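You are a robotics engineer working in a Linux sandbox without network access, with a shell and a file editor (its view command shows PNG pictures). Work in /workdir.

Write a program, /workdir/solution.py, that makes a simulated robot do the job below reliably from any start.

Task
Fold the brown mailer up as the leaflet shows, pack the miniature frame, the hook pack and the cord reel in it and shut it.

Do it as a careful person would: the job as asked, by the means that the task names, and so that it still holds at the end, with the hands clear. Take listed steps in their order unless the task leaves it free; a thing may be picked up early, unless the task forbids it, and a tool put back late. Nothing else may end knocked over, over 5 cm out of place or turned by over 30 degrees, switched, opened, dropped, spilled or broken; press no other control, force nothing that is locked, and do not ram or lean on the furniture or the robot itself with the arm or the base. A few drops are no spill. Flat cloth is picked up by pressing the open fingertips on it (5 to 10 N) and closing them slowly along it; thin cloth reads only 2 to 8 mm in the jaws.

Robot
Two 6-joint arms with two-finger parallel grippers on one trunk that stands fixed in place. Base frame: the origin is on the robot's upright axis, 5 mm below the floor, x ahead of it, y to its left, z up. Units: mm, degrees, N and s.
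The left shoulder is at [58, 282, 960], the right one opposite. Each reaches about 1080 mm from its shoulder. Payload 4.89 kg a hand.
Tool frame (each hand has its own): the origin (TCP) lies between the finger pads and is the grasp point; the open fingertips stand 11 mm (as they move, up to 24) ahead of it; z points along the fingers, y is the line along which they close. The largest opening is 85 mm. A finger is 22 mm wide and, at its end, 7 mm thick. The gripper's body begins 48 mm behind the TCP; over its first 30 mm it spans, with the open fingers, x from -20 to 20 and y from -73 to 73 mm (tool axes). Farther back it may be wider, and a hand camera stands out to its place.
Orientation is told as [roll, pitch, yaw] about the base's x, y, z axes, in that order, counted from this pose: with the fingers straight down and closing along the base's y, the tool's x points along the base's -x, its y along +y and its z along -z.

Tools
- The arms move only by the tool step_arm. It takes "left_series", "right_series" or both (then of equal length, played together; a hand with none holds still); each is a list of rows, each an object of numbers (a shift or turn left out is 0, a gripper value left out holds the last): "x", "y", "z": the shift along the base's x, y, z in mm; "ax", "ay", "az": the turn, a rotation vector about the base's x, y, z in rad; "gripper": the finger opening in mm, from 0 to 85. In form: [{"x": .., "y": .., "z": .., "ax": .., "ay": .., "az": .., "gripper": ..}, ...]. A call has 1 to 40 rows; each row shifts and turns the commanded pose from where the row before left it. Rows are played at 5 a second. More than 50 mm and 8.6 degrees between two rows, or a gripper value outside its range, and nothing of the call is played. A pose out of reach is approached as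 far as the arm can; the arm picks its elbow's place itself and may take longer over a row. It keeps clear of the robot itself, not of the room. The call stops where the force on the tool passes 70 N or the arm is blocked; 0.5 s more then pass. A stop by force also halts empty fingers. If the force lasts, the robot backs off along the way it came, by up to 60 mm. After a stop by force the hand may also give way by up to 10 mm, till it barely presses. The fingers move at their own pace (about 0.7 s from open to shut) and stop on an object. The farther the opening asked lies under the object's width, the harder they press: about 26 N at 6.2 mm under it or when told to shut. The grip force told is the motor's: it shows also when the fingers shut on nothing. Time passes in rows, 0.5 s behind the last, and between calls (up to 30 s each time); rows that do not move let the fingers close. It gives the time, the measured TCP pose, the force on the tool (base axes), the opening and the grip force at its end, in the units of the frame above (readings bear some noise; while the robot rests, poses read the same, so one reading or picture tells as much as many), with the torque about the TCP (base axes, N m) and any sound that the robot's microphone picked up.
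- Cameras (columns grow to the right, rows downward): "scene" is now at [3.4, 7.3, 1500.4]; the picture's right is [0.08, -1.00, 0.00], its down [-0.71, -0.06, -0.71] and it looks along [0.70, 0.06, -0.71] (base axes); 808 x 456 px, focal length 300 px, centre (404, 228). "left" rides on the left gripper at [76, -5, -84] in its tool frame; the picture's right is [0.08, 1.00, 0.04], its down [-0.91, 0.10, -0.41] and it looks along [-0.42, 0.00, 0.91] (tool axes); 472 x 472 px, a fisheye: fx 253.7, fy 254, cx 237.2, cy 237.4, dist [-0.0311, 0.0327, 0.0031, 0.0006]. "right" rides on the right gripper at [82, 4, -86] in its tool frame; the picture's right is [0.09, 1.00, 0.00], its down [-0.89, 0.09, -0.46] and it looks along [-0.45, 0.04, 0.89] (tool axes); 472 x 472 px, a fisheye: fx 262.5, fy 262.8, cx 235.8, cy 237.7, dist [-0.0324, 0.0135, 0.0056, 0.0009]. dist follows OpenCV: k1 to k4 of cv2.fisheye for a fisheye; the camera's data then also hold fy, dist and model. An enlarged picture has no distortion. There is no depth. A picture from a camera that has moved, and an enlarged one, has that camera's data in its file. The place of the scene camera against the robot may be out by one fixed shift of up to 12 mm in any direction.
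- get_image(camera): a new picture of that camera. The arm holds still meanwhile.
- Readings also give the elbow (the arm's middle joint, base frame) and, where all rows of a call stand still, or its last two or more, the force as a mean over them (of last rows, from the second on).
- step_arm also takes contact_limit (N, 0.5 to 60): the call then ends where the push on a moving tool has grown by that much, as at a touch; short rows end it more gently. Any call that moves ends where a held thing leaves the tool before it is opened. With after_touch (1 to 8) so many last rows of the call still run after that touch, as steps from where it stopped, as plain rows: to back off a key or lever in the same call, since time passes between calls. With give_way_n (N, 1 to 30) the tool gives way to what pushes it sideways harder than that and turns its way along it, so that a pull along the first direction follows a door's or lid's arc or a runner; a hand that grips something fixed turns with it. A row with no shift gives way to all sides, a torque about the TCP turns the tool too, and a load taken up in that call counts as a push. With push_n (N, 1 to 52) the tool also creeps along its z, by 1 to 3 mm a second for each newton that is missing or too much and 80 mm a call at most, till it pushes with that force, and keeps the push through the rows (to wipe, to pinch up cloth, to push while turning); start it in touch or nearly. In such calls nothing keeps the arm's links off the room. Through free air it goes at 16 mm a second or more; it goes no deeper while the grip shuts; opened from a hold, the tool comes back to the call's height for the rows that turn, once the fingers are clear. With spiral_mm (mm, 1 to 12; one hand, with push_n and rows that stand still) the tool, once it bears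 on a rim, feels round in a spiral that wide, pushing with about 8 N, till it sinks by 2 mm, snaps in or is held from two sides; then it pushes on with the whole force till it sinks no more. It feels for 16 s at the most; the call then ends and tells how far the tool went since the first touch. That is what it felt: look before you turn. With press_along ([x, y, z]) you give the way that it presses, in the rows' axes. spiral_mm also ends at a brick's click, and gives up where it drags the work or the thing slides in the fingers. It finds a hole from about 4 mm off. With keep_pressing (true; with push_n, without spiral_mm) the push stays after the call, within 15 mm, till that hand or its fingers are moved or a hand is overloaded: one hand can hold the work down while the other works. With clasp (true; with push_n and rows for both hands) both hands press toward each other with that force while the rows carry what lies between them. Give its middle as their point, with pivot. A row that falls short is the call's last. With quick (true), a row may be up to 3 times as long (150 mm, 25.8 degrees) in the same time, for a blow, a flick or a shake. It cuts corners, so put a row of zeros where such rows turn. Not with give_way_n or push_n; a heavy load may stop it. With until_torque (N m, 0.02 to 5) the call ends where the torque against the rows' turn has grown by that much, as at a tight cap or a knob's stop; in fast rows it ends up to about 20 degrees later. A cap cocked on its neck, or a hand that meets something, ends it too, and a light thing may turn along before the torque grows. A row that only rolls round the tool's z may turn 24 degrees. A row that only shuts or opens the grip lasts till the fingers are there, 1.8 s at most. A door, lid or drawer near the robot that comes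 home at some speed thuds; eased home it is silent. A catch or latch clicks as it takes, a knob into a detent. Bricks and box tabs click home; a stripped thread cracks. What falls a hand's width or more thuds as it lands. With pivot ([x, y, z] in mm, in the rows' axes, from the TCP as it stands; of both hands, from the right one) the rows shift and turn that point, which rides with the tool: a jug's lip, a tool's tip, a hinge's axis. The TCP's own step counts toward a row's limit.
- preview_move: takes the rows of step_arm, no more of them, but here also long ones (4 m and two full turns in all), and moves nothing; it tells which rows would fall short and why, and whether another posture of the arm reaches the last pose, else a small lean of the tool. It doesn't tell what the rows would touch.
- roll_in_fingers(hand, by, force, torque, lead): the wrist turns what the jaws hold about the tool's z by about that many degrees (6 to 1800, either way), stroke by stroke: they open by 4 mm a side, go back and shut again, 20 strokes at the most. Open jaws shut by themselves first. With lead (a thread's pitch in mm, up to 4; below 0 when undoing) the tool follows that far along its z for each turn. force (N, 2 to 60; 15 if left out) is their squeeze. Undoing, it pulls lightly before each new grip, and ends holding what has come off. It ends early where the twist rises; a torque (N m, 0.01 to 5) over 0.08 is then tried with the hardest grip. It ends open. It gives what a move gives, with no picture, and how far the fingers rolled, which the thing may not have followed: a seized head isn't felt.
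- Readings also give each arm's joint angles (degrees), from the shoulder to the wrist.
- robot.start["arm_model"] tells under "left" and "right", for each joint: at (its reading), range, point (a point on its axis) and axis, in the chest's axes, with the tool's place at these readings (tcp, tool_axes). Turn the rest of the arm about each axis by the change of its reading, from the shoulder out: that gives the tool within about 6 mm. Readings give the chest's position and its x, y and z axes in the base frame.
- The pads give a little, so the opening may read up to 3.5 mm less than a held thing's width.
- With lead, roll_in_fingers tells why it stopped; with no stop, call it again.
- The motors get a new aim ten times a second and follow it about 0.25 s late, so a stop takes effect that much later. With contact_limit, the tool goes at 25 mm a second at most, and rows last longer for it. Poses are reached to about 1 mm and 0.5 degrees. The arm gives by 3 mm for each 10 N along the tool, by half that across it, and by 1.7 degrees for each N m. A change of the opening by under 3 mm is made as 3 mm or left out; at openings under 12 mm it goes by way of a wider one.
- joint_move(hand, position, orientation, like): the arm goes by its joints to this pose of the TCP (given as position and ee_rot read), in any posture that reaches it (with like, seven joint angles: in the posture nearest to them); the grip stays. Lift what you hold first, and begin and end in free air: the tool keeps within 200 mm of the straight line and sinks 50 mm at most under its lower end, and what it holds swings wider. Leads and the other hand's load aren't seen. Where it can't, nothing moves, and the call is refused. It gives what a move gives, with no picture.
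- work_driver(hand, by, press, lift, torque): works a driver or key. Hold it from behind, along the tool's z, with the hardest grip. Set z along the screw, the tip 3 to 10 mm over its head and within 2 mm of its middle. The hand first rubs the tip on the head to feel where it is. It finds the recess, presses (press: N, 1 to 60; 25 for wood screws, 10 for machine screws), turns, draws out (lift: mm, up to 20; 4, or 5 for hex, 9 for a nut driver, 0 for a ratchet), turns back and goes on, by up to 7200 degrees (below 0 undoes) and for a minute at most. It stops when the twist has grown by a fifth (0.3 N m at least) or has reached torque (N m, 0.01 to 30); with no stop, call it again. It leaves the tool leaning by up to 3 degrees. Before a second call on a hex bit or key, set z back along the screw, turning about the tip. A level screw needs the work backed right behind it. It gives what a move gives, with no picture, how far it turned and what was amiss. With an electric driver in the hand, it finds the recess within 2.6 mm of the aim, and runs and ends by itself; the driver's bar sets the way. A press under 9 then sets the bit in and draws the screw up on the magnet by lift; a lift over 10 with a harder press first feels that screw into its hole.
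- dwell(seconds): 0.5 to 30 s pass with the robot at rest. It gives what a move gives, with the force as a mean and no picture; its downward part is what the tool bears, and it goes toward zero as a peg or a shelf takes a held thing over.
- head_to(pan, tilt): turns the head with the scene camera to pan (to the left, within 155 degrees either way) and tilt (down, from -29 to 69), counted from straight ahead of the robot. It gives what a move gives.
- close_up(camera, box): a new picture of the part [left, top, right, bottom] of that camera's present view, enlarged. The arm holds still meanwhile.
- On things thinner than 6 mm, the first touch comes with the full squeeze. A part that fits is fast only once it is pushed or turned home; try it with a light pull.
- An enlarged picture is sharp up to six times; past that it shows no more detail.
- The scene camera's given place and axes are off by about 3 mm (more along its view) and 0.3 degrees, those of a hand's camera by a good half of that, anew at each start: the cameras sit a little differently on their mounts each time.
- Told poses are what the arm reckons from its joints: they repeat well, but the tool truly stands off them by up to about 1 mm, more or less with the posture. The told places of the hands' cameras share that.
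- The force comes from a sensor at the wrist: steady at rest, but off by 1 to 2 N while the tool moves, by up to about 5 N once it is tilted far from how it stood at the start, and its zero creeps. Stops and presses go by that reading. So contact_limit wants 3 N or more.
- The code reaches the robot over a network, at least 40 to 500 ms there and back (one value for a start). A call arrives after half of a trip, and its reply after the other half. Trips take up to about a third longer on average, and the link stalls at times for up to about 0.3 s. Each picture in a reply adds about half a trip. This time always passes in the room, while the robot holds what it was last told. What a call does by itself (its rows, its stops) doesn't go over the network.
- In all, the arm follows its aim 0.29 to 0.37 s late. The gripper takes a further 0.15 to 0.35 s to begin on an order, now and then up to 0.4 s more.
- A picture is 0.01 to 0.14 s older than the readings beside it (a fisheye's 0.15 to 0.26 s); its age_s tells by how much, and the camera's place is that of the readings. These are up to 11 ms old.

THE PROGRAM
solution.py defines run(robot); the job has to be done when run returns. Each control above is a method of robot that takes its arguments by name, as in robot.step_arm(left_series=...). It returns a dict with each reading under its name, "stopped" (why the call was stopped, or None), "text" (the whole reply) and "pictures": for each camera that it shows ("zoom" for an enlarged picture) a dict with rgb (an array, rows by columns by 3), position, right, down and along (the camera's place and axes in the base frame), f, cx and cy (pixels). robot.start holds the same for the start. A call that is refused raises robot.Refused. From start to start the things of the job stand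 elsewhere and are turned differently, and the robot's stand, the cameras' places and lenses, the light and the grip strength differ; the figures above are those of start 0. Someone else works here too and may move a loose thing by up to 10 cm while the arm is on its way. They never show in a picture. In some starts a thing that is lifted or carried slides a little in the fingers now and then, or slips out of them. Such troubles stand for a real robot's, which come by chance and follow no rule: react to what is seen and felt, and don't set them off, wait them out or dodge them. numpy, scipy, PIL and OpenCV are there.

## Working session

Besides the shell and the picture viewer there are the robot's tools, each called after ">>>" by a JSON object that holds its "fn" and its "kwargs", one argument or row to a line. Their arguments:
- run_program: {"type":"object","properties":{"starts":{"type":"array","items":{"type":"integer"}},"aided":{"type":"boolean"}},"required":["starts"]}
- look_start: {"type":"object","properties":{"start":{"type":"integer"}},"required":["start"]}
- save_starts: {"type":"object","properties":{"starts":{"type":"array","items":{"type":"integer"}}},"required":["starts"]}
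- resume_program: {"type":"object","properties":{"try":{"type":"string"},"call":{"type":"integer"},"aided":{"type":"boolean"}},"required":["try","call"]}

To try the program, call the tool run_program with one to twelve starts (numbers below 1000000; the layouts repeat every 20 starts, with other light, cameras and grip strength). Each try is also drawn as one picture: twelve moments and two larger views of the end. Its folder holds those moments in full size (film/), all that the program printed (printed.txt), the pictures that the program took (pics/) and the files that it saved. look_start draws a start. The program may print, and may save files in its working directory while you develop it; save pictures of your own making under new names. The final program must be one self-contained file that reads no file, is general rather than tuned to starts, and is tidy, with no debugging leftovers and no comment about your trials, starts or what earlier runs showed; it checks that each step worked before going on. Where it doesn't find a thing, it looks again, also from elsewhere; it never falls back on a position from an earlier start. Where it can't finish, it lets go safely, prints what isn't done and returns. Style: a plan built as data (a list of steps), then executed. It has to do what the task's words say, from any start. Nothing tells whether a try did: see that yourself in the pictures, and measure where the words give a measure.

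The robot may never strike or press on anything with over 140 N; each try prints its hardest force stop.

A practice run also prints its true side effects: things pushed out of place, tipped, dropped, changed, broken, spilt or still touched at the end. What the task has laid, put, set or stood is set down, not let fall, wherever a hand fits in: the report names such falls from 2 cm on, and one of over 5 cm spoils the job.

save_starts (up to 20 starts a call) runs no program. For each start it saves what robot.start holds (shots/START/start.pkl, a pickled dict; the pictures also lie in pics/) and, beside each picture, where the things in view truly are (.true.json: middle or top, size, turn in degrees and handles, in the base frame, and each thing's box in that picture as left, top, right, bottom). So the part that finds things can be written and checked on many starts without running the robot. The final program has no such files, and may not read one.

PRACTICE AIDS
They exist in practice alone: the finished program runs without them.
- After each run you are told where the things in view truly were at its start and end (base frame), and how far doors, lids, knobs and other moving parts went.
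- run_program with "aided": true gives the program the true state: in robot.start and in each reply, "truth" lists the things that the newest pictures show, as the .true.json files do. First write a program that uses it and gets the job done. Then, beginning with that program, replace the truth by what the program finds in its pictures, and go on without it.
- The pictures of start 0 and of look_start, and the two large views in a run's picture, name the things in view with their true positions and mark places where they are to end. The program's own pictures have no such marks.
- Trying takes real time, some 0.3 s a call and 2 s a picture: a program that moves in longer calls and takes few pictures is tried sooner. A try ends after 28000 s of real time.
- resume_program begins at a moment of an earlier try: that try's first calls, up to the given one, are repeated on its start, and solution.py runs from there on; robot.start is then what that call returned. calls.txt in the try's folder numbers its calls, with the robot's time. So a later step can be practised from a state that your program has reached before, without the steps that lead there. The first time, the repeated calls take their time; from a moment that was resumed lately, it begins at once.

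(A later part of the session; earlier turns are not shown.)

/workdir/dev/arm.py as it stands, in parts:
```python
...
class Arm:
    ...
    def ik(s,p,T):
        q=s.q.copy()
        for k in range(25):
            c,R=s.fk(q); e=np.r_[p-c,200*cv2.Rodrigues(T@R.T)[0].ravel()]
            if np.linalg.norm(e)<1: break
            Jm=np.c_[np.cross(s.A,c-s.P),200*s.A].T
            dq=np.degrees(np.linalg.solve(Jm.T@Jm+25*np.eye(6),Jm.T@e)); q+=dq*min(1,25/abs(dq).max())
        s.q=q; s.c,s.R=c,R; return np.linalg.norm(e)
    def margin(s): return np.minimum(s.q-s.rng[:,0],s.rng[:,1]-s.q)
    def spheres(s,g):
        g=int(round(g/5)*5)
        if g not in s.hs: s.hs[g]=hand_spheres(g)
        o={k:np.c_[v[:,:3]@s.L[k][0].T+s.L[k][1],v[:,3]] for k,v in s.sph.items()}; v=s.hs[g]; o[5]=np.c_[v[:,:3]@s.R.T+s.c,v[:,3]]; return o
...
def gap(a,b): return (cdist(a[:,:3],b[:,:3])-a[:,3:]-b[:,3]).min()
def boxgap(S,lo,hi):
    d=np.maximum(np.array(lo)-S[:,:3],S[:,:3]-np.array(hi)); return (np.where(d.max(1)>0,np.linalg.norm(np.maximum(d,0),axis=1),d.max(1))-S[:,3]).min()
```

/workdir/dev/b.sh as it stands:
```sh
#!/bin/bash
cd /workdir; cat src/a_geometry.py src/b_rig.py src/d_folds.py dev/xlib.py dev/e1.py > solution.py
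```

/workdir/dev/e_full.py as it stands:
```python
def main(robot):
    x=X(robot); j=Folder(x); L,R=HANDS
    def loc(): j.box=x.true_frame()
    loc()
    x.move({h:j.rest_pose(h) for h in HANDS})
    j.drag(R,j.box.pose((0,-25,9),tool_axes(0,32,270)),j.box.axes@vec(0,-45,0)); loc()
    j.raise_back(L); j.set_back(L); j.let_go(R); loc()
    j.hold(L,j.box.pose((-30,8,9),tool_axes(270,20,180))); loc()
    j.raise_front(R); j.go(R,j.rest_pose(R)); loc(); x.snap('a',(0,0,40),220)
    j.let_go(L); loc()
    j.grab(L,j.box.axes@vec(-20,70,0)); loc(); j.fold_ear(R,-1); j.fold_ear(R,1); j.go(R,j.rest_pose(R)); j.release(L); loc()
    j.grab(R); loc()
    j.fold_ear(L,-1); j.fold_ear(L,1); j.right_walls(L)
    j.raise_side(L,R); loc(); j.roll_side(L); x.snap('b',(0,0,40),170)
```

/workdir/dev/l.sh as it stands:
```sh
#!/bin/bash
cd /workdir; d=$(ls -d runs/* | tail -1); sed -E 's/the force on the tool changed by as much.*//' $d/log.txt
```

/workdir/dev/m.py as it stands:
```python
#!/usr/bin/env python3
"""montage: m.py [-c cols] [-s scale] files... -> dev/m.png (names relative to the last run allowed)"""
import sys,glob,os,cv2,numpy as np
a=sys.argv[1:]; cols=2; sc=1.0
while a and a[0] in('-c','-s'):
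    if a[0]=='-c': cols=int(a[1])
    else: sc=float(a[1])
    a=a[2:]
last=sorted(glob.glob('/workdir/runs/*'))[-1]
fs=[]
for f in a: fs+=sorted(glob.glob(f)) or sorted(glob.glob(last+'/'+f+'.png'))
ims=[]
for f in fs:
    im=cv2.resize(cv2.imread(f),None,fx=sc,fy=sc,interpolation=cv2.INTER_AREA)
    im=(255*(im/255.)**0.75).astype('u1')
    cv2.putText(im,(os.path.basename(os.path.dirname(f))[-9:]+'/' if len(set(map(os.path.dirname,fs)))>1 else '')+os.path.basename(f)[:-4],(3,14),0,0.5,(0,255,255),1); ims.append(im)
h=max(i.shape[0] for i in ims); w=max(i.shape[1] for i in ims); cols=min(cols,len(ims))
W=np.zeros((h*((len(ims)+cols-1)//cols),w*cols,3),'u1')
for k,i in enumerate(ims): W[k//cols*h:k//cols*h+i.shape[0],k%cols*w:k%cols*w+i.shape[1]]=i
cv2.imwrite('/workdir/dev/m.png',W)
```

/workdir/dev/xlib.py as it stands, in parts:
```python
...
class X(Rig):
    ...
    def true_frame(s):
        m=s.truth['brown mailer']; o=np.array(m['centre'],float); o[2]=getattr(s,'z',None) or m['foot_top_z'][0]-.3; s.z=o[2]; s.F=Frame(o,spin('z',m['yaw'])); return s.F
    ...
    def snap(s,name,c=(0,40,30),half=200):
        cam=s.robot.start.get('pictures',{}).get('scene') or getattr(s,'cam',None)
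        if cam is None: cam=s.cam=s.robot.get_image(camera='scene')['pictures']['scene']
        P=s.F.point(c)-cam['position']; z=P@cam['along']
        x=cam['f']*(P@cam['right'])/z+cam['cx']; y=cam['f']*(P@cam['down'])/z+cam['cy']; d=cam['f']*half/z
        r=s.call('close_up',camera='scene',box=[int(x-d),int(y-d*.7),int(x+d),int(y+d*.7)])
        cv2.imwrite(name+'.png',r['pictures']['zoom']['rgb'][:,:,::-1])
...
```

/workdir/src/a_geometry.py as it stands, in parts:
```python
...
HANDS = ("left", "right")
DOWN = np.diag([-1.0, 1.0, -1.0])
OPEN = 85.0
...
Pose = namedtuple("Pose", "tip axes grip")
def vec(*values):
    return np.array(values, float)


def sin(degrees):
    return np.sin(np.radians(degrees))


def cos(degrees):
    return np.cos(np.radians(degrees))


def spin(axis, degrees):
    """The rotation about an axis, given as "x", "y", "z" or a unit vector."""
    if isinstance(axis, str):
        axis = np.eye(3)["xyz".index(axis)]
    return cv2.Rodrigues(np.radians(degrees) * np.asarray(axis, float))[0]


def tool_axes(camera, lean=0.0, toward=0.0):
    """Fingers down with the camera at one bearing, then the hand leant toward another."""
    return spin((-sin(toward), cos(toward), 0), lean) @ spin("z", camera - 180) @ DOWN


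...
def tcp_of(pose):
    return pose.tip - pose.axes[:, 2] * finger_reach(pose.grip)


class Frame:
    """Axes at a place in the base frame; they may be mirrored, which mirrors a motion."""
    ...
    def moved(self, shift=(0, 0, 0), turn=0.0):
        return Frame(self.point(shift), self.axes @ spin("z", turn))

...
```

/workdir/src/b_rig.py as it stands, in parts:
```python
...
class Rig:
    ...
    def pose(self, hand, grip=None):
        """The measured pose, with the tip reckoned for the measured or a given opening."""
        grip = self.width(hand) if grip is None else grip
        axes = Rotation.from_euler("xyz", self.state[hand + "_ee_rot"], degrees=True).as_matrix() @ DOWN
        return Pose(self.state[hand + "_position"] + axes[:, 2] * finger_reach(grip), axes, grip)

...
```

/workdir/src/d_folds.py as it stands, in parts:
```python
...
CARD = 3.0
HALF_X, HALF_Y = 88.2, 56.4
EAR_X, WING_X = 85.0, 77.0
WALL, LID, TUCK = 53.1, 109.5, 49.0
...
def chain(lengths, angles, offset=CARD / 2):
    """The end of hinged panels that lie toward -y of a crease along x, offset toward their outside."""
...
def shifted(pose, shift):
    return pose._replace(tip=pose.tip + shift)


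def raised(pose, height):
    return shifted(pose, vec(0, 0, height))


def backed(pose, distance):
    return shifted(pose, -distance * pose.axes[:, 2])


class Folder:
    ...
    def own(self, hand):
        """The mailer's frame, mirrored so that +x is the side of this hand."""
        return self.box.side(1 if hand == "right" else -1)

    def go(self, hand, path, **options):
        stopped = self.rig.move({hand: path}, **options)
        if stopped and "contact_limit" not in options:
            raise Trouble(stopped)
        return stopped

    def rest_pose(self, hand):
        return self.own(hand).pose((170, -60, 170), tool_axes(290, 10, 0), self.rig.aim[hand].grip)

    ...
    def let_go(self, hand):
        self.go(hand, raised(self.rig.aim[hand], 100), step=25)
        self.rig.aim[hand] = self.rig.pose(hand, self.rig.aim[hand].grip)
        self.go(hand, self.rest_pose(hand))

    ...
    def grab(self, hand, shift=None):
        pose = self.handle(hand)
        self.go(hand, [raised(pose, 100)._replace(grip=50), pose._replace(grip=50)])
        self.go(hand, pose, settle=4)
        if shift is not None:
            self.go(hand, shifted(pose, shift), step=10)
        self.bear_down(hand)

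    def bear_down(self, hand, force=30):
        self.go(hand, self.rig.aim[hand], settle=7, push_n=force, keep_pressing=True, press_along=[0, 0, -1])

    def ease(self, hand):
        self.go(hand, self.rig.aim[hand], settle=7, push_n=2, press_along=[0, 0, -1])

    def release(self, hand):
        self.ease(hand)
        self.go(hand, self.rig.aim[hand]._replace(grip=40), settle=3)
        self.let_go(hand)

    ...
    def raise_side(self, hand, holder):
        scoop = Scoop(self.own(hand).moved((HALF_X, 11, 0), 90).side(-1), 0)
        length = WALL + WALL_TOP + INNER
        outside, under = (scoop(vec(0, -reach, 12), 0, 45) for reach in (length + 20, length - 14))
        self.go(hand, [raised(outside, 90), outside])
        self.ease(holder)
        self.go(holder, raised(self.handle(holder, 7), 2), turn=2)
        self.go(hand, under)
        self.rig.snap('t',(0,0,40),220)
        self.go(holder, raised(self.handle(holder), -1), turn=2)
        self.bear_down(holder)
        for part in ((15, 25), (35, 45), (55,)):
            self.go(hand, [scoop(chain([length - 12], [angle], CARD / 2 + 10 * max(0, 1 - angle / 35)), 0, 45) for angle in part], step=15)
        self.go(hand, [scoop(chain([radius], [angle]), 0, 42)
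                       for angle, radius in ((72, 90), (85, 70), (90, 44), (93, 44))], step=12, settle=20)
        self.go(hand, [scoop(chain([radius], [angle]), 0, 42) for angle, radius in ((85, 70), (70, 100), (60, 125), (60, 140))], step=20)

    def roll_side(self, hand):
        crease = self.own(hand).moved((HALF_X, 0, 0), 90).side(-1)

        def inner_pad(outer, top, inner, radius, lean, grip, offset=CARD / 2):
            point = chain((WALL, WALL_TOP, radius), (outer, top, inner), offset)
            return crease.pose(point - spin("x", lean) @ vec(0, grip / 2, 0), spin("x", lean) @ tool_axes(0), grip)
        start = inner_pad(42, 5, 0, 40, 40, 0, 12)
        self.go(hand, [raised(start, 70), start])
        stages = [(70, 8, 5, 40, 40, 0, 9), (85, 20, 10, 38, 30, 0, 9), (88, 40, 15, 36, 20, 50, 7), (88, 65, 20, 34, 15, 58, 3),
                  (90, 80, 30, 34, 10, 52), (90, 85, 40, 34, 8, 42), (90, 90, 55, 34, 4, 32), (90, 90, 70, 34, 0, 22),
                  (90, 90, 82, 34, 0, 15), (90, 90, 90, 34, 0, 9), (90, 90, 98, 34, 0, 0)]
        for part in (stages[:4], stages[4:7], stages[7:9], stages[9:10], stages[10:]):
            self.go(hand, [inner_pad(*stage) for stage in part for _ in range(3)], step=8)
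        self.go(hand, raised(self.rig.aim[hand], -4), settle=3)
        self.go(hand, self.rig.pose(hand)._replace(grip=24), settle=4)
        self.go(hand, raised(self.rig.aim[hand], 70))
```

View /workdir/dev/m.png

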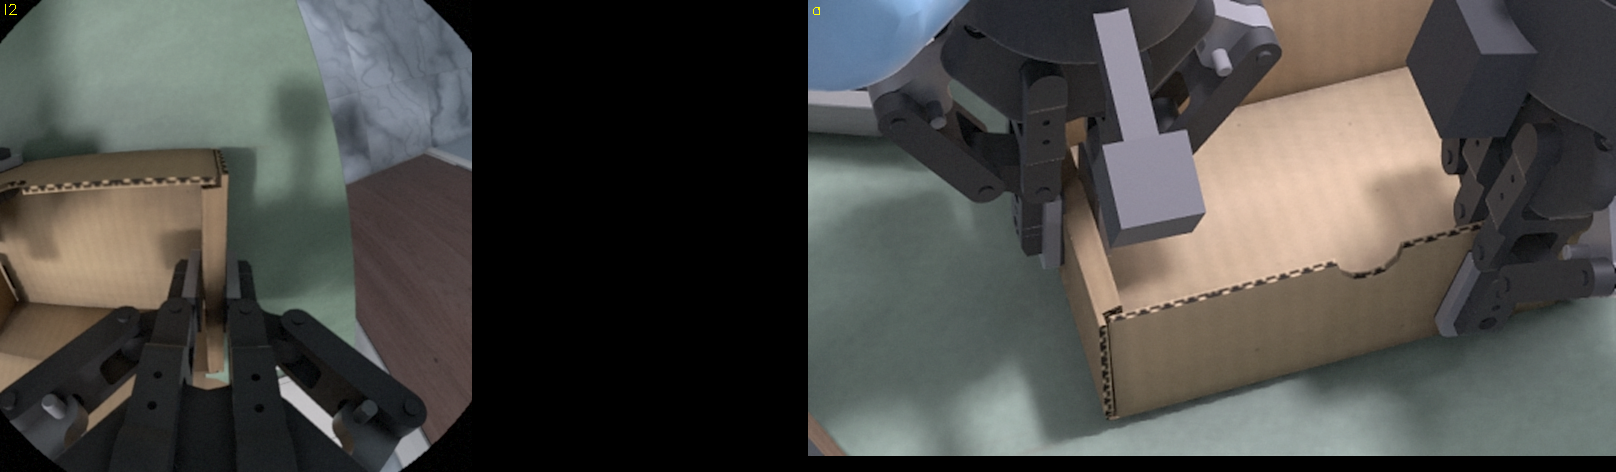

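```bash
cd /workdir && cat > dev/e1.py <<'E'
def main(robot):
    x=X(robot); j=Folder(x); L,R=HANDS
    def loc(): j.box=x.true_frame()
    loc()
    x.aim[L]=x.pose(L,0.)
    j.go(L,raised(x.aim[L],6),settle=4)
    for k in range(3):
        j.go(L,raised(x.aim[L],-2.5),settle=2)
    ax=j.box.axes[:,1]
    for a in (4,4,4,-12):
        j.go(L,x.aim[L]._replace(axes=spin(ax,a)@x.aim[L].axes),settle=2)
    for g in (13,17,22,30):
        j.go(L,x.aim[L]._replace(grip=g),settle=3)
E
dev/b.sh
```

```text
(no output)
```

>>> {"fn": "resume_program", "kwargs": {
  "try": "031_start2",
  "call": 88,
  "aided": true
}}

```text
start 2: the program ran to its end; ended at 278 s after 12 calls; force stops 0; side effects: mailer front is still touched; picture: runs/033_start2/film.png
truly, at the start (base frame, mm): brown mailer middle [530.0, 49.0, 751.0], turned -65.0 degrees; miniature frame middle [613.0, 271.0, 757.0], turned -90.0 degrees; brown mailer inside top [534.0, 51.0, 752.0], turned -65.0 degrees; hook pack middle [934.0, -1.0, 758.0], turned -151.0 degrees; cord reel middle [673.0, -167.0, 758.0], turned 129.0 degrees; light switch rocker middle [902.0, 379.0, 1202.0], turned to 7.0 degrees (shut -7.0, open 7.0); brown mailer right inner wall middle [605.0, -109.0, 751.0], turned to 0.0 degrees (shut 90.0, open 0.0); brown mailer right wall top middle [592.0, -82.0, 751.0], turned to 0.0 degrees (shut 90.0, open 0.0); mailer leaflet middle [852.0, 287.0, 882.0], turned -43.0 degrees; brown mailer right outer wall middle [579.0, -55.0, 751.0], turned to -0.0 degrees (shut 90.0, open 0.0); brown mailer right back ear middle [651.0, -16.0, 751.0], turned to 0.0 degrees (shut 90.0, open 0.0); brown mailer right front ear middle [503.0, -85.0, 751.0], turned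 to -0.0 degrees (shut 90.0, open 0.0); brown mailer left lid wing middle [639.0, 206.0, 751.0], turned to 0.0 degrees (shut 90.0, open 0.0); brown mailer right lid wing middle [721.0, 32.0, 751.0], turned to 0.0 degrees (shut 90.0, open 0.0); brown mailer left back ear middle [557.0, 183.0, 751.0], turned to 0.0 degrees (shut 90.0, open 0.0); door lever middle [626.0, 685.0, 1030.0], turned to -0.0 degrees (shut 0.0, open 40.0)
truly, at the end (base frame, mm): brown mailer middle [562.0, 87.0, 751.0], turned -65.0 degrees; miniature frame middle [614.0, 271.0, 757.0], turned -89.0 degrees; brown mailer inside top [565.0, 89.0, 752.0], turned -65.0 degrees; hook pack middle [934.0, -1.0, 758.0], turned -151.0 degrees; brown mailer left wall top middle [526.0, 164.0, 805.0], turned to 80.4 degrees (shut 90.0, open 0.0); brown mailer left inner wall middle [528.0, 161.0, 779.0], turned to 98.7 degrees (shut 90.0, open 0.0); brown mailer left outer wall middle [525.0, 167.0, 778.0], turned to 89.5 degrees (shut 90.0, open 0.0); brown mailer left front ear middle [497.0, 151.0, 776.0], turned to 89.5 degrees (shut 90.0, open 0.0); brown mailer front wall middle [510.0, 63.0, 777.0], turned to 89.8 degrees (shut 90.0, open 0.0); brown mailer right front ear middle [567.0, -1.0, 776.0], turned to 97.4 degrees (shut 90.0, open 0.0); brown mailer right outer wall middle [610.0, -18.0, 751.0], turned to 1.0 degrees (shut 90.0, open 0.0); brown mailer right back ear middle [627.0, 24.0, 777.0], turned to 92.3 degrees (shut 90.0, open 0.0); brown mailer left lid wing middle [594.0, 207.0, 856.0], turned to 1.4 degrees (shut 90.0, open 0.0); brown mailer back wall middle [614.0, 111.0, 778.0], turned to 87.9 degrees (shut 90.0, open 0.0); brown mailer right wall top middle [622.0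, -45.0, 752.0], turned to 0.5 degrees (shut 90.0, open 0.0); brown mailer lid middle [634.0, 120.0, 855.0], turned to -20.1 degrees (shut 90.0, open 0.0)
truly, parts that move: light switch rocker turns from -7 (shut) to 7 (open) degrees: 7 at the start, 7 to 7 on the way, 7 at the end; brown mailer right inner wall turns from 90 (shut) to 0 (open) degrees: 0 at the start, 0 to 0 on the way, 0 at the end; brown mailer right wall top turns from 90 (shut) to 0 (open) degrees: 0 at the start, 0 to 0.5 on the way, 0.5 at the end; brown mailer right outer wall turns from 90 (shut) to 0 (open) degrees: -0 at the start, -0 to 1.2 on the way, 1 at the end; brown mailer right back ear turns from 90 (shut) to 0 (open) degrees: 0 at the start, 0 to 92.3 on the way, 92.3 at the end; brown mailer right front ear turns from 90 (shut) to 0 (open) degrees: -0 at the start, -0 to 97.4 on the way, 97.4 at the end; brown mailer left lid wing turns from 90 (shut) to 0 (open) degrees: 0 at the start, 0 to 1.4 on the way, 1.4 at the end; brown mailer right lid wing turns from 90 (shut) to 0 (open) degrees: 0 at the start, 0 to 0 on the way, 0 at the end
```

```bash
cd /workdir && dev/l.sh | cut -c1-170
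```

```text
[1] main L(-85 -1 26|-2 0 -2|9) F=90 B=87 lid=-20 eLF=90 eRF=97 eRB=92 oL=90 oR=1 tL=72 iL=108 wL=1 box(0 0 2 y-65 t0) 
[2] main L(-85 -1 26|-1 1 4|9) 
[3] main L(-85 -1 26|-4 -1 10|9) 
[4] main L(-85 -1 26|-3 -2 15|9) 
[5] main L(-85 -1 26|-10 -1 20|10) tL=74 iL=106 
[6] main L(-86 -1 25|-14 0 19|12) tL=80 iL=101 ['heard: click, click']
[7] main L(-87 0 25|-16 3 15|14) tL=85 iL=96 
[8] main L(-84 0 25|-1 3 10|10) tL=81 iL=100 
[9] main L(-85 -1 20|1 0 1|13) iL=99 
[10] main L(-85 -1 20|1 0 1|17) 
[11] main L(-85 -2 20|1 0 0|22) 
[12] main L(-85 -2 20|0 1 0|30) 
```

```bash
cd /workdir
python3 - <<'E'
p='src/d_folds.py'; s=open(p).read()
a=s.index('        for part in (stages[:4]')
s=s[:a]+'''        self.go(hand, [inner_pad(*stage) for stage in stages for _ in range(3)], step=8)
        self.seat_tabs(hand)

    def seat_tabs(self, hand):
        side = self.own(hand)

        def pinch(height, lean=0, grip=0):
            return side.pose((EAR_X, 0, height), tool_axes(270, lean, 180), grip)
        self.go(hand, pinch(30), step=3, settle=3)
        self.go(hand, [pinch(23), pinch(23, 13)], step=3, turn=3, settle=2)
        self.go(hand, [pinch(23), pinch(23, 0, 30)], settle=3)
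        self.go(hand, [pinch(68, 0, 30), pinch(68)], settle=2)
        self.go(hand, pinch(60))
        self.go(hand, pinch(60), settle=15, push_n=25, press_along=[0, 0, -1])
        self.let_go(hand)
'''
s=s.replace("        self.rig.snap('t',(0,0,40),220)\n","")
s=s.replace('''        for part in ((15, 25), (35, 45), (55,)):
            self.go(hand, [scoop(chain([length - 12], [angle], CARD / 2 + 10 * max(0, 1 - angle / 35)), 0, 45) for angle in part], step=15)
''','''        self.go(hand, [scoop(chain([length - 12], [angle], CARD / 2 + 10 * max(0, 1 - angle / 35)), 0, 45)
                       for angle in (15, 25, 35, 45, 55)], step=15)
''')
open(p,'w').write(s)
E
cat > dev/e1.py <<'E'
def main(robot):
    x=X(robot); j=Folder(x); L,R=HANDS
    def loc(): j.box=x.true_frame()
    loc()
    j.roll_side(L); j.release(R); loc()
    j.grab(L); loc(); j.raise_side(R,L); loc(); j.roll_side(R); j.release(L); loc(); x.snap('a',(0,0,70),200)
E
dev/b.sh
```

```text
(no output)
```

>>> {"fn": "resume_program", "kwargs": {
  "try": "031_start2",
  "call": 82,
  "aided": true
}}

```text
start 2: the program ran to its end; ended at 355 s after 44 calls; force stops 0; side effects: none; picture: runs/034_start2/film.png
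truly, at the start (base frame, mm): brown mailer middle [530.0, 49.0, 751.0], turned -65.0 degrees; miniature frame middle [613.0, 271.0, 757.0], turned -90.0 degrees; brown mailer inside top [534.0, 51.0, 752.0], turned -65.0 degrees; hook pack middle [934.0, -1.0, 758.0], turned -151.0 degrees; cord reel middle [673.0, -167.0, 758.0], turned 129.0 degrees; light switch rocker middle [902.0, 379.0, 1202.0], turned to 7.0 degrees (shut -7.0, open 7.0); brown mailer right inner wall middle [605.0, -109.0, 751.0], turned to 0.0 degrees (shut 90.0, open 0.0); brown mailer right wall top middle [592.0, -82.0, 751.0], turned to 0.0 degrees (shut 90.0, open 0.0); mailer leaflet middle [852.0, 287.0, 882.0], turned -43.0 degrees; brown mailer right outer wall middle [579.0, -55.0, 751.0], turned to -0.0 degrees (shut 90.0, open 0.0); brown mailer right back ear middle [651.0, -16.0, 751.0], turned to 0.0 degrees (shut 90.0, open 0.0); brown mailer right front ear middle [503.0, -85.0, 751.0], turned to -0.0 degrees (shut 90.0, open 0.0); brown mailer left lid wing middle [639.0, 206.0, 751.0], turned to 0.0 degrees (shut 90.0, open 0.0); brown mailer right lid wing middle [721.0, 32.0, 751.0], turned to 0.0 degrees (shut 90.0, open 0.0); brown mailer left back ear middle [557.0, 183.0, 751.0], turned to 0.0 degrees (shut 90.0, open 0.0); door lever middle [626.0, 685.0, 1030.0], turned to -0.0 degrees (shut 0.0, open 40.0)
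truly, at the end (base frame, mm): brown mailer middle [570.0, 92.0, 751.0], turned -66.0 degrees; miniature frame middle [614.0, 271.0, 757.0], turned -89.0 degrees; brown mailer inside top [574.0, 93.0, 752.0], turned -66.0 degrees; hook pack middle [934.0, -1.0, 758.0], turned -151.0 degrees; cord reel middle [673.0, -167.0, 758.0], turned 129.0 degrees; brown mailer right wall top middle [605.0, 14.0, 804.0], turned to 91.2 degrees (shut 90.0, open 0.0); brown mailer left wall top middle [536.0, 170.0, 804.0], turned to 89.5 degrees (shut 90.0, open 0.0); brown mailer right lid wing middle [680.0, 36.0, 856.0], turned to 0.0 degrees (shut 90.0, open 0.0); brown mailer left lid wing middle [601.0, 211.0, 856.0], turned to 1.4 degrees (shut 90.0, open 0.0); brown mailer right front ear middle [576.0, 1.0, 776.0], turned to 89.5 degrees (shut 90.0, open 0.0); brown mailer left front ear middle [507.0, 157.0, 776.0], turned to 89.5 degrees (shut 90.0, open 0.0); brown mailer right outer wall middle [606.0, 11.0, 778.0], turned to 89.5 degrees (shut 90.0, open 0.0); brown mailer left outer wall middle [534.0, 173.0, 778.0], turned to 89.5 degrees (shut 90.0, open 0.0); brown mailer right inner wall middle [604.0, 17.0, 778.0], turned to 88.0 degrees (shut 90.0, open 0.0); brown mailer left inner wall middle [537.0, 166.0, 778.0], turned to 89.7 degrees (shut 90.0, open 0.0); brown mailer right back ear middle [634.0, 27.0, 776.0], turned to 89.5 degrees (shut 90.0, open 0.0)
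truly, parts that move: light switch rocker turns from -7 (shut) to 7 (open) degrees: 7 at the start, 7 to 7 on the way, 7 at the end; brown mailer right inner wall turns from 90 (shut) to 0 (open) degrees: 0 at the start, 0 to 108.5 on the way, 88 at the end; brown mailer right wall top turns from 90 (shut) to 0 (open) degrees: 0 at the start, 0 to 98.8 on the way, 91.2 at the end; brown mailer right outer wall turns from 90 (shut) to 0 (open) degrees: -0 at the start, -0 to 90.5 on the way, 89.5 at the end; brown mailer right back ear turns from 90 (shut) to 0 (open) degrees: 0 at the start, -69.2 to 157.7 on the way, 89.5 at the end; brown mailer right front ear turns from 90 (shut) to 0 (open) degrees: -0 at the start, -0 to 166.1 on the way, 89.5 at the end; brown mailer left lid wing turns from 90 (shut) to 0 (open) degrees: 0 at the start, 0 to 1.4 on the way, 1.4 at the end; brown mailer right lid wing turns from 90 (shut) to 0 (open) degrees: 0 at the start, 0 to 0 on the way, 0 at the end
```

```bash
cd /workdir && dev/l.sh | cut -c1-170; python3 dev/m.py a
```

```text
[1] roll_side L(-168 1 64|1 -1 1|0) F=90 B=88 eLF=96 eRF=97 eLB=94 eRB=92 oL=49 tL=1 iL=1 wL=1 box(0 0 2 y-65 t0) 
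[2] roll_side L(-79 1 24|1 0 3|22) eLF=94 eLB=93 oL=90 tL=99 iL=57 
[3] roll_side L(-82 1 24|8 -4 7|18) eLF=89 eLB=89 oL=89 oR=1 tL=86 iL=80 
[4] seat_tabs L(-85 1 27|2 -1 -9|9) F=91 oL=90 tL=71 iL=109 box(0 0 4 y-65 t2) 
[5] seat_tabs L(-86 3 26|-13 2 5|14) tL=88 iL=93 box(0 1 3 y-66 t1) ['heard: click, click']
[6] seat_tabs L(-85 1 23|1 0 0|30) F=90 tL=72 iL=107 
[7] seat_tabs L(-85 1 68|1 0 1|0) lid=-20 
[8] seat_tabs L(-85 2 60|0 0 1|0) 
[9] seat_tabs L(-83 2 56|-1 -5 24|0) tL=91 iL=90 
[10] let_go L(-84 2 146|1 0 0|0) tL=90 
[11] let_go L(-170 -60 170|1 0 1|0) 
[12] ease R(32 -57 6|1 0 2|3) box(0 0 2 y-65 t0) 
[13] release R(31 -58 6|0 -1 1|40) box(-1 4 2 y-64 t0) 
[14] let_go R(31 -58 106|0 -1 0|40) 
[15] let_go R(171 -59 169|0 -1 -1|40) 
[16] grab L(-32 -57 8|1 0 1|50) 
[17] grab L(-32 -57 8|0 -1 2|3) 
[18] bear_down L(-32 -56 7|-3 -3 32|3) 
[19] raise_side R(191 0 42|1 -2 0|85) 
[20] ease L(-32 -57 7|0 0 1|3) 
[21] raise_side L(-34 -56 17|1 0 0|3) box(-1 0 15 y-64 t7) 
[22] raise_side R(157 0 42|1 -2 -1|85) 
[23] raise_side L(-32 -56 7|0 0 3|3) oR=8 tR=4 iR=3 box(0 0 2 y-64 t0) 
[24] bear_down L(-32 -56 7|-4 -5 30|3) 
[25] raise_side R(117 0 113|2 -1 -1|85) oR=48 tR=8 iR=7 
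[26] raise_side R(57 0 74|2 -3 0|85) oR=90 tR=1 iR=1 
[27] raise_side R(128 0 150|1 -2 0|85) 
[28] roll_side R(169 0 63|0 -2 -1|0) oR=48 
[29] roll_side R(79 0 25|0 0 4|22) eRF=93 oR=90 tR=99 iR=56 
[30] roll_side R(82 0 24|-3 -3 11|18) eRF=89 eRB=89 oR=89 tR=87 iR=78 
[31] seat_tabs R(85 0 27|1 -1 -7|9) oR=90 tR=72 iR=108 
[32] seat_tabs R(87 1 26|10 1 5|14) tR=88 iR=92 ['heard: click, click']
[33] seat_tabs R(85 -1 23|-1 0 0|30) tR=75 iR=104 
[34] seat_tabs R(85 -1 68|0 0 0|0) 
[35] seat_tabs R(85 0 60|1 -1 0|0) 
[36] seat_tabs R(84 -1 55|0 -9 26|0) tR=92 iR=88 
[37] let_go R(85 0 144|0 -1 -1|0) B=89 tR=91 
[38] let_go R(169 -59 169|0 -1 0|0) 
[39] ease L(-32 -57 6|0 0 1|3) 
[40] release L(-32 -57 6|1 -1 4|40) box(1 5 2 y-66 t0) 
[41] let_go L(-32 -58 106|1 0 0|40) 
[42] let_go L(-170 -60 170|1 0 0|40) 
[44] snap 
```

View /workdir/dev/m.png

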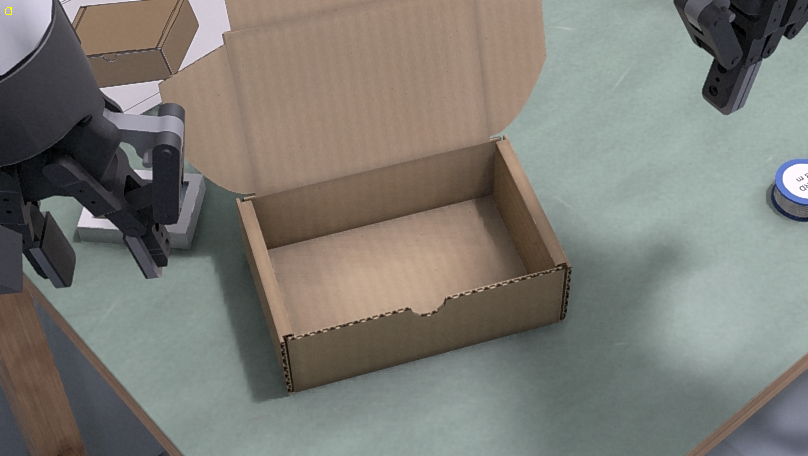

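```bash
cd /workdir
python3 - <<'E'
p='src/d_folds.py'; s=open(p).read()
s=s.replace("self.go(hand, [pinch(23), pinch(23, 0, 30)], settle=3)","self.go(hand, [pinch(23, 13, 34)] * 3 + [pinch(23, 0, 34)])").replace("pinch(68, 0, 30)","pinch(68, 0, 34)")
s=s.replace("        self.go(hand, self.rig.aim[hand]._replace(grip=40), settle=3)\n","        clear = raised(self.rig.aim[hand], 2.5)\n        self.go(hand, [clear, clear._replace(grip=40)], settle=3)\n")
s+='''
    def lid_crease(self, hand):
        """The lid's crease, with the upright lid at 90 degrees and +x toward this hand's side."""
        return self.own(hand).moved((0, HALF_Y, WALL), 180).side(-1)

    def on_tuck(self, hand, lid, tuck, depth, across=0.0, lean=0.0, grip=0.0):
        point = chain((LID, TUCK - depth), (90 + lid, tuck), 0) + (across, 0, 0)
        return self.lid_crease(hand).pose(point, spin("x", -lid - tuck) @ tool_axes(0, lean, 0), grip)

    def grab_lid(self, hand):
        self.go(hand, [raised(self.rest_pose(hand), 80), self.on_tuck(hand, -15, 15, -35, -10, 15, OPEN), self.on_tuck(hand, -15, 10, 30, -10, 15, OPEN)])
        self.go(hand, [self.on_tuck(hand, -8, 0, 30, -10, 15, 14)] * 4 + [self.on_tuck(hand, -8, 0, 62, -20, 15, 14)], step=12)
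        self.go(hand, self.on_tuck(hand, -8, 0, 62, -20, 15), settle=3)
        self.bear_down(hand, 12)

    def fold_wing(self, hand, top=168):
        crease = self.lid_crease(hand)
        lid = Frame(crease.point((WING_X, 0, CARD / 2)), crease.axes @ spin("x", 8))
        axes = tool_axes(90, 45, 25)

        def beside(angle, gap=0.0):
            normal = vec(sin(angle), -cos(angle), 0)
            offset = 11 * abs(normal @ axes[:, 0]) + 9 * abs(normal @ axes[:, 1]) + CARD / 2 + gap
            return lid.pose(vec(36 * cos(angle), 36 * sin(angle), 66) + offset * normal, axes)
        self.go(hand, [lid.pose((90, 40, 80), axes), lid.pose((85, -25, 70), axes), beside(0, 10)])
        for angles in ((0, 20, 40), (60, 80, 100), (120, 140)):
            self.go(hand, [beside(angle) for angle in angles], step=8)
        self.go(hand, beside(top), step=8, settle=22)
        self.go(hand, [beside(140), beside(110), beside(80), beside(70, 40)], step=15)
        self.go(hand, self.rest_pose(hand))

    def hold_side(self, hand):
        axes = tool_axes(270, 38, 0)
        pose = self.own(hand).pose(vec(86, 0, WALL + CARD + 4) + 20 * vec(cos(38), 0, -sin(38)), axes, 40)
        self.go(hand, [backed(pose, 60), pose])
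        self.bear_down(hand, 35)

    def fold_tuck(self, hand):
        self.go(hand, [self.on_tuck(hand, -8, 0, 41, 15, 15, 14), self.on_tuck(hand, -8, 0, 41, 15, 15)], step=12, settle=3)
        self.go(hand, [self.on_tuck(hand, -8 - 52 * share, 112 * share, 41, 15, 15) for share in np.linspace(0.1, 1, 10)], step=10, settle=22)
        self.go(hand, [self.on_tuck(hand, -8 - 52 * share, 112 * share, 41, 15, 15) for share in (0.85, 0.7, 0.55)], step=15)
        free = self.rig.aim[hand]._replace(grip=50)
        self.go(hand, [free, free, free, backed(free, 70)], step=20)

    def shut_lid(self, hand):
        crease = self.lid_crease(hand)

        def on_lid(lid, lean, grip=0.0, offset=CARD / 2):
            turn = spin("x", lean)
            return crease.pose(chain([LID - 25], [90 + lid], offset) + turn @ vec(0, grip / 2, 0), turn @ tool_axes(0), grip)

        def astride(lid, tuck):
            _, y, z = chain((LID, 20), (90 + lid, tuck)) - chain([LID - 25], [90 + lid], 4)
            return on_lid(lid, np.degrees(np.arctan2(z, y)), np.hypot(y, z), 4)
        start = on_lid(-55, 15, 0, 14)
        self.go(hand, [raised(self.rig.aim[hand], 40), raised(shifted(start, -45 * crease.axes[:, 1]), 120), shifted(start, -45 * crease.axes[:, 1])])
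        self.go(hand, [on_lid(-25, 40, 0, 10), on_lid(0, 40, 0, 9)], step=12)
        for lid in (15, 30, 45, 58):
            self.go(hand, on_lid(lid, 38, 0, CARD / 2 + 8 * abs(sin(52 - lid))), step=8)
        self.go(hand, [on_lid(58, 38, grip, 3) for grip in (14, 14, 28, 28, 42, 42)])
        self.rig.snap('c', (0, 0, 70), 170)
        for lid, tuck in ((58, 60), (58, 85), (58, 102), (58, 118), (66, 118), (75, 116)):
            self.go(hand, astride(lid, tuck), step=6, turn=4, settle=2)
        self.rig.snap('d', (0, 0, 70), 170)
        for lid, lean, grip in ((76, 10, 40), (80, 0, 50), (85, 0, 50), (90, 0, 50), (92, 0, 50)):
            self.go(hand, on_lid(lid, -lean, grip), step=5, settle=2)
        self.go(hand, raised(self.rig.aim[hand], 70))
'''
open(p,'w').write(s)
E
cat > dev/e1.py <<'E'
def main(robot):
    x=X(robot); j=Folder(x); L,R=HANDS
    def loc(): j.box=x.true_frame()
    loc()
    j.grab_lid(L); loc(); j.fold_wing(R); j.release(L); loc()
    j.grab_lid(R); loc(); j.fold_wing(L); x.snap('a',(0,0,70),200); j.ease(R); j.go(R,x.aim[R]._replace(grip=14),settle=3); loc()
    j.hold_side(L); loc(); j.fold_tuck(R); x.snap('b',(0,0,70),200); loc(); j.shut_lid(R); j.let_go(L); x.snap('e',(0,0,40),170)
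E
dev/b.sh
```

```text
(no output)
```

>>> {"fn": "resume_program", "kwargs": {
  "try": "034_start2",
  "call": 124,
  "aided": true
}}

```text
start 2: the program ran to its end; ended at 449 s after 38 calls; force stops 0; side effects: mailer left roll is still touched; picture: runs/035_start2/film.png
truly, at the start (base frame, mm): brown mailer middle [530.0, 49.0, 751.0], turned -65.0 degrees; miniature frame middle [613.0, 271.0, 757.0], turned -90.0 degrees; brown mailer inside top [534.0, 51.0, 752.0], turned -65.0 degrees; hook pack middle [934.0, -1.0, 758.0], turned -151.0 degrees; cord reel middle [673.0, -167.0, 758.0], turned 129.0 degrees; light switch rocker middle [902.0, 379.0, 1202.0], turned to 7.0 degrees (shut -7.0, open 7.0); brown mailer right inner wall middle [605.0, -109.0, 751.0], turned to 0.0 degrees (shut 90.0, open 0.0); brown mailer right wall top middle [592.0, -82.0, 751.0], turned to 0.0 degrees (shut 90.0, open 0.0); mailer leaflet middle [852.0, 287.0, 882.0], turned -43.0 degrees; brown mailer right outer wall middle [579.0, -55.0, 751.0], turned to -0.0 degrees (shut 90.0, open 0.0); brown mailer right back ear middle [651.0, -16.0, 751.0], turned to 0.0 degrees (shut 90.0, open 0.0); brown mailer right front ear middle [503.0, -85.0, 751.0], turned to -0.0 degrees (shut 90.0, open 0.0); brown mailer left lid wing middle [639.0, 206.0, 751.0], turned to 0.0 degrees (shut 90.0, open 0.0); brown mailer right lid wing middle [721.0, 32.0, 751.0], turned to 0.0 degrees (shut 90.0, open 0.0); brown mailer left back ear middle [557.0, 183.0, 751.0], turned to 0.0 degrees (shut 90.0, open 0.0); door lever middle [626.0, 685.0, 1030.0], turned to -0.0 degrees (shut 0.0, open 40.0)
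truly, at the end (base frame, mm): brown mailer middle [549.0, 82.0, 751.0], turned -67.0 degrees; miniature frame middle [614.0, 271.0, 757.0], turned -89.0 degrees; brown mailer inside top [553.0, 84.0, 752.0], turned -67.0 degrees; hook pack middle [934.0, -1.0, 758.0], turned -151.0 degrees; cord reel middle [673.0, -167.0, 758.0], turned 129.0 degrees; brown mailer left wall top middle [516.0, 160.0, 804.0], turned to 92.9 degrees (shut 90.0, open 0.0); brown mailer left outer wall middle [514.0, 163.0, 778.0], turned to 90.5 degrees (shut 90.0, open 0.0); brown mailer left inner wall middle [517.0, 157.0, 777.0], turned to 87.6 degrees (shut 90.0, open 0.0); brown mailer left front ear middle [486.0, 148.0, 776.0], turned to 90.1 degrees (shut 90.0, open 0.0); brown mailer left lid wing middle [581.0, 180.0, 862.0], turned to 88.8 degrees (shut 90.0, open 0.0); brown mailer tuck flap middle [641.0, 122.0, 918.0], turned to 62.3 degrees (shut 90.0, open 0.0); brown mailer back wall middle [601.0, 104.0, 778.0], turned to 90.3 degrees (shut 90.0, open 0.0); brown mailer front wall middle [497.0, 60.0, 777.0], turned to 89.9 degrees (shut 90.0, open 0.0); brown mailer lid middle [626.0, 115.0, 851.0], turned to -31.0 degrees (shut 90.0, open 0.0); brown mailer right lid wing middle [643.0, 37.0, 862.0], turned to 85.2 degrees (shut 90.0, open 0.0); brown mailer right inner wall middle [581.0, 7.0, 778.0], turned to 88.1 degrees (shut 90.0, open 0.0)
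truly, parts that move: light switch rocker turns from -7 (shut) to 7 (open) degrees: 7 at the start, 7 to 7 on the way, 7 at the end; brown mailer right inner wall turns from 90 (shut) to 0 (open) degrees: 0 at the start, 0 to 108.5 on the way, 88.1 at the end; brown mailer right wall top turns from 90 (shut) to 0 (open) degrees: 0 at the start, 0 to 98.8 on the way, 91.2 at the end; brown mailer right outer wall turns from 90 (shut) to 0 (open) degrees: -0 at the start, -0 to 90.5 on the way, 89.5 at the end; brown mailer right back ear turns from 90 (shut) to 0 (open) degrees: 0 at the start, 0 to 92.3 on the way, 89.5 at the end; brown mailer right front ear turns from 90 (shut) to 0 (open) degrees: -0 at the start, -0 to 97.4 on the way, 89.5 at the end; brown mailer left lid wing turns from 90 (shut) to 0 (open) degrees: 0 at the start, 0 to 153.7 on the way, 88.8 at the end; brown mailer right lid wing turns from 90 (shut) to 0 (open) degrees: 0 at the start, -0.1 to 147.9 on the way, 85.2 at the end
```

```bash
cd /workdir && dev/l.sh | cut -c1-170; python3 dev/m.py -c 3 -s 0.6 a b c d e
```

```text
[1] grab_lid L(9 87 181|1 0 1|85) B=89 lid=-21 tuck=-3 eRF=90 eRB=90 oR=90 tL=90 tR=91 iL=90 iR=88 wL=1 box(0 0 2 y-66 t0) 
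[2] grab_lid L(20 71 151|1 0 1|14) lid=-18 box(0 -21 2 y-66 t0) 
[3] grab_lid L(20 70 153|1 -1 4|4) lid=-14 tuck=8 box(0 -17 4 y-67 t2) 
[4] bear_down L(20 71 153|0 -1 12|4) 
[5] fold_wing R(121 89 118|20 0 0|0) B=90 lid=-16 box(-5 2 2 y-67 t0) 
[6] fold_wing R(115 54 122|4 1 0|0) wR=34 box(-3 2 2 y-68 t0) 
[7] fold_wing R(80 28 126|2 -1 -1|0) F=90 wR=89 
[8] fold_wing R(58 33 125|3 -1 -1|0) wR=120 
[9] fold_wing R(45 46 123|2 -2 0|0) wR=148 
[10] fold_wing R(139 50 122|1 0 -1|0) wR=85 
[11] fold_wing R(170 -60 170|0 0 0|0) 
[12] ease L(19 86 154|1 0 3|4) lid=-13 tuck=4 box(0 8 2 y-67 t0) 
[13] release L(18 86 156|1 0 0|40) lid=-18 tuck=2 
[14] let_go L(18 86 256|1 1 -1|40) lid=-20 
[15] let_go L(-170 -59 171|1 0 1|40) eLF=90 oL=90 
[16] grab_lid R(-9 86 180|0 -1 0|85) 
[17] grab_lid R(-19 68 151|0 -1 0|14) lid=-19 box(0 -22 2 y-67 t0) 
[18] grab_lid R(-19 68 152|0 -2 4|4) lid=-15 tuck=7 box(1 -16 2 y-66 t0) 
[19] bear_down R(-19 68 152|0 -1 12|4) 
[20] fold_wing L(-113 89 118|-1 0 1|0) wL=8 
[21] fold_wing L(-115 55 122|-1 1 1|0) wL=43 
[22] fold_wing L(-80 30 126|-1 0 1|0) wL=93 
[23] fold_wing L(-58 34 125|-1 -1 1|0) wL=126 
[24] fold_wing L(-44 47 124|0 -2 1|0) wL=154 
[25] fold_wing L(-139 51 123|1 -1 1|0) wL=89 
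[26] fold_wing L(-170 -59 171|1 0 0|0) 
[28] snap 
[29] ease R(-19 84 153|0 -1 3|4) lid=-13 tuck=5 box(-1 5 2 y-66 t0) 
[30] main R(-18 85 153|0 -1 0|14) lid=-16 tuck=2 box(-1 3 2 y-66 t0) 
[31] hold_side L(-102 1 49|0 0 1|40) box(1 -1 2 y-67 t0) 
[32] bear_down L(-101 1 41|-1 -5 35|43) oL=90 tL=92 
[33] fold_tuck R(14 73 171|1 -1 1|3) lid=-9 tuck=1 iL=88 
[34] fold_tuck R(14 145 117|1 3 3|3) B=88 lid=-56 tuck=110 tL=93 
[35] fold_tuck R(14 118 150|-2 2 2|3) B=90 lid=-37 tuck=62 
[36] fold_tuck R(33 90 211|1 0 0|50) lid=-31 
[37] snap 
[38] shut_lid R(6 160 218|0 -2 0|0) ['right hand out of reach, approached as far as the arm can: row 6 (row 6: the arm']
TROUBLE out of reach
```

```bash
cd /workdir
cat > dev/kin.py <<'E'
"""record the poses of the fold steps in the mailer frame; check them offline at any mailer pose"""
import sys,inspect; sys.path.insert(0,'/workdir/dev')
from arm import *
G={}
for f in('a_geometry','b_rig','d_folds'): exec(open(f'/workdir/src/{f}.py').read(),G)
globals().update({k:v for k,v in G.items() if k[0]!='_'})
class Fake:
    def __init__(s): s.rec=[]; s.k=0; s.rng=np.random.default_rng(0); s.phase=None
    def snap(s,*a): pass
    def force(s,h): return s.rng.normal(0,5,3)
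    def width(s,h): return 3.
    def pose(s,h,grip=None): return s.aim[h]
    def move(s,paths,**o):
        for h,path in paths.items():
            for p in [path] if isinstance(path,Pose) else path:
                a=s.aim[h]; rv=Ro.from_matrix(p.axes@a.axes.T).as_rotvec(); n=1+int(max(np.linalg.norm(p.tip-a.tip)/30,np.linalg.norm(rv)/0.2))
                for k in range(1,n+1):
                    s.aim[h]=Pose(a.tip+(p.tip-a.tip)*k/n,Ro.from_rotvec(rv*k/n).as_matrix()@a.axes,p.grip); s.rec.append((s.phase,s.tag,dict(s.aim)))
        return 'touch' if 'contact_limit' in o else None
def record(seq):
    G['log']=lambda *a:None
    r=Fake(); j=Folder(r); j.box=Frame(np.zeros(3),np.eye(3)); r.aim={h:Pose(np.zeros(3),DOWN,85.) for h in HANDS}; r.aim={h:j.rest_pose(h) for h in HANDS}
    for ph,name,*a in seq(j):
        r.phase=ph; r.tag=name+'_'+a[0][0]+(str(a[1]) if len(a)>1 and isinstance(a[1],int) else ''); getattr(j,name)(*a)
    out=[]; last=None
    for ph,t,p in r.rec:
        if last is None or any(np.linalg.norm(p[h].tip-last[h].tip)>12 or abs(p[h].axes-last[h].axes).max()>.08 or abs(p[h].grip-last[h].grip)>20 for h in HANDS): out.append((ph,t,p)); last=p
    return out
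def check(rec,frames,extra=None):
    """per tag: least gaps (minus what the robot wants)"""
    A={h:Arm(h) for h in HANDS}; res={}; S={}; seen={}
    for a in A.values(): a.ik(a.tcp,a.T)
    for ph,tag,P in rec:
        F=frames[ph]; r=res.setdefault(tag,{})
        def put(k,v): r[k]=min(r.get(k,999),round(float(v)))
        for h,a in A.items():
            if seen.get(h)==(id(P[h]),ph): continue
            seen[h]=(id(P[h]),ph); p=F.pose(*P[h]); c0,R0=a.c,a.R; rv=Ro.from_matrix(p.axes@R0.T).as_rotvec(); n=1+int(np.linalg.norm(rv)/.5)
            for k in range(1,n+1): e=a.ik(c0+(tcp_of(p)-c0)*k/n,Ro.from_rotvec(rv*k/n).as_matrix()@R0)
            s=S[h]=a.spheres(p.grip)
            put('ik',5-e); put('joint',a.margin().min()); put('sing',abs(a.q[4])-12)
            put('self',min(gap(s[4],s[1])-40,gap(s[3],s[0])-40,gap(s[5],s[2])-35)); put('bench',min(boxgap(s[i],(-300,-600,0),(170,600,797)) for i in(3,4,5))-15)
            put('table',(s[5][-5:,2]-s[5][-5:,3]).min()-F.origin[2])
            if extra:
                for k,v in extra(np.vstack([s[i] for i in(2,3,4,5)])).items(): put(k,v)
        put('hands',gap(S['left'][5],S['right'][5])); put('arms',min(gap(np.vstack([S[a][i] for i in(2,3,4)]),np.vstack([S[b][i] for i in(2,3,4,5)])) for a,b in(HANDS,HANDS[::-1]))-10)
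    return res
def bad(res,lim=3): return '; '.join(t+' '+','.join(f'{k}{v}' for k,v in r.items() if v<lim) for t,r in res.items() if min(r.values())<lim)
def at(x,y,yaw,z=740): return Frame((x,y,z),spin('z',yaw))
L,R=HANDS
def seq(j):
    return [(0,'drag',R,j.box.pose((0,-25,9),tool_axes(0,32,270)),np.zeros(3)),(0,'raise_back',L),(0,'set_back',L),(0,'let_go',R),(0,'hold',L,j.box.pose((-30,8,9),tool_axes(270,20,180))),(0,'raise_front',R),(0,'go',R,j.rest_pose(R)),(0,'let_go',L),
      (1,'grab',L),(1,'fold_ear',R,-1),(1,'fold_ear',R,1),(1,'go',R,j.rest_pose(R)),(1,'release',L),(1,'grab',R),(1,'fold_ear',L,-1),(1,'fold_ear',L,1),(1,'right_walls',L),(1,'raise_side',L,R),(1,'roll_side',L),(1,'release',R),(1,'grab',L),(1,'raise_side',R,L),(1,'roll_side',R),(1,'release',L),
      (2,'grab_lid',L),(2,'fold_wing',R),(2,'release',L),(2,'grab_lid',R),(2,'fold_wing',L),(2,'hold_side',L),(2,'fold_tuck',R),(2,'shut_lid',R)]
if __name__=='__main__':
    rec=record(seq); print(len(rec))
    print(bad(check(rec,[at(495,33,-65,750),at(561,87,-65,750),at(549,82,-67,750)]),12))
E
time python3 dev/kin.py
```

```text
Traceback (most recent call last):
  File "/workdir/dev/kin.py", line 56, in <module>
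    rec=record(seq); print(len(rec))
  File "/workdir/dev/kin.py", line 24, in record
    r.phase=ph; r.tag=name+'_'+a[0][0]+(str(a[1]) if len(a)>1 and isinstance(a[1],int) else ''); getattr(j,name)(*a)
                                                                                                 ~~~~~~~~~~~~~~~^^^^
  File "<string>", line 109, in raise_back
Trouble: the lid was not caught

real	0m0.396s
user	0m0.513s
sys	0m0.039s
```

```bash
cd /workdir && sed -i 's/def force(s,h): return s.rng.normal(0,5,3)/def force(s,h): s.k+=1; return [1,0,-1][s.k%3]*vec(0,4,3)/' dev/kin.py && time python3 dev/kin.py
```

```text
Traceback (most recent call last):
  File "/workdir/dev/kin.py", line 56, in <module>
    rec=record(seq); print(len(rec))
  File "/workdir/dev/kin.py", line 24, in record
    r.phase=ph; r.tag=name+'_'+a[0][0]+(str(a[1]) if len(a)>1 and isinstance(a[1],int) else ''); getattr(j,name)(*a)
                                                                                                 ~~~~~~~~~~~~~~~^^^^
  File "<string>", line 94, in raise_back
  File "<string>", line 83, in lift_edge
Trouble: the edge was not felt

real	0m0.277s
user	0m0.448s
sys	0m0.032s
```

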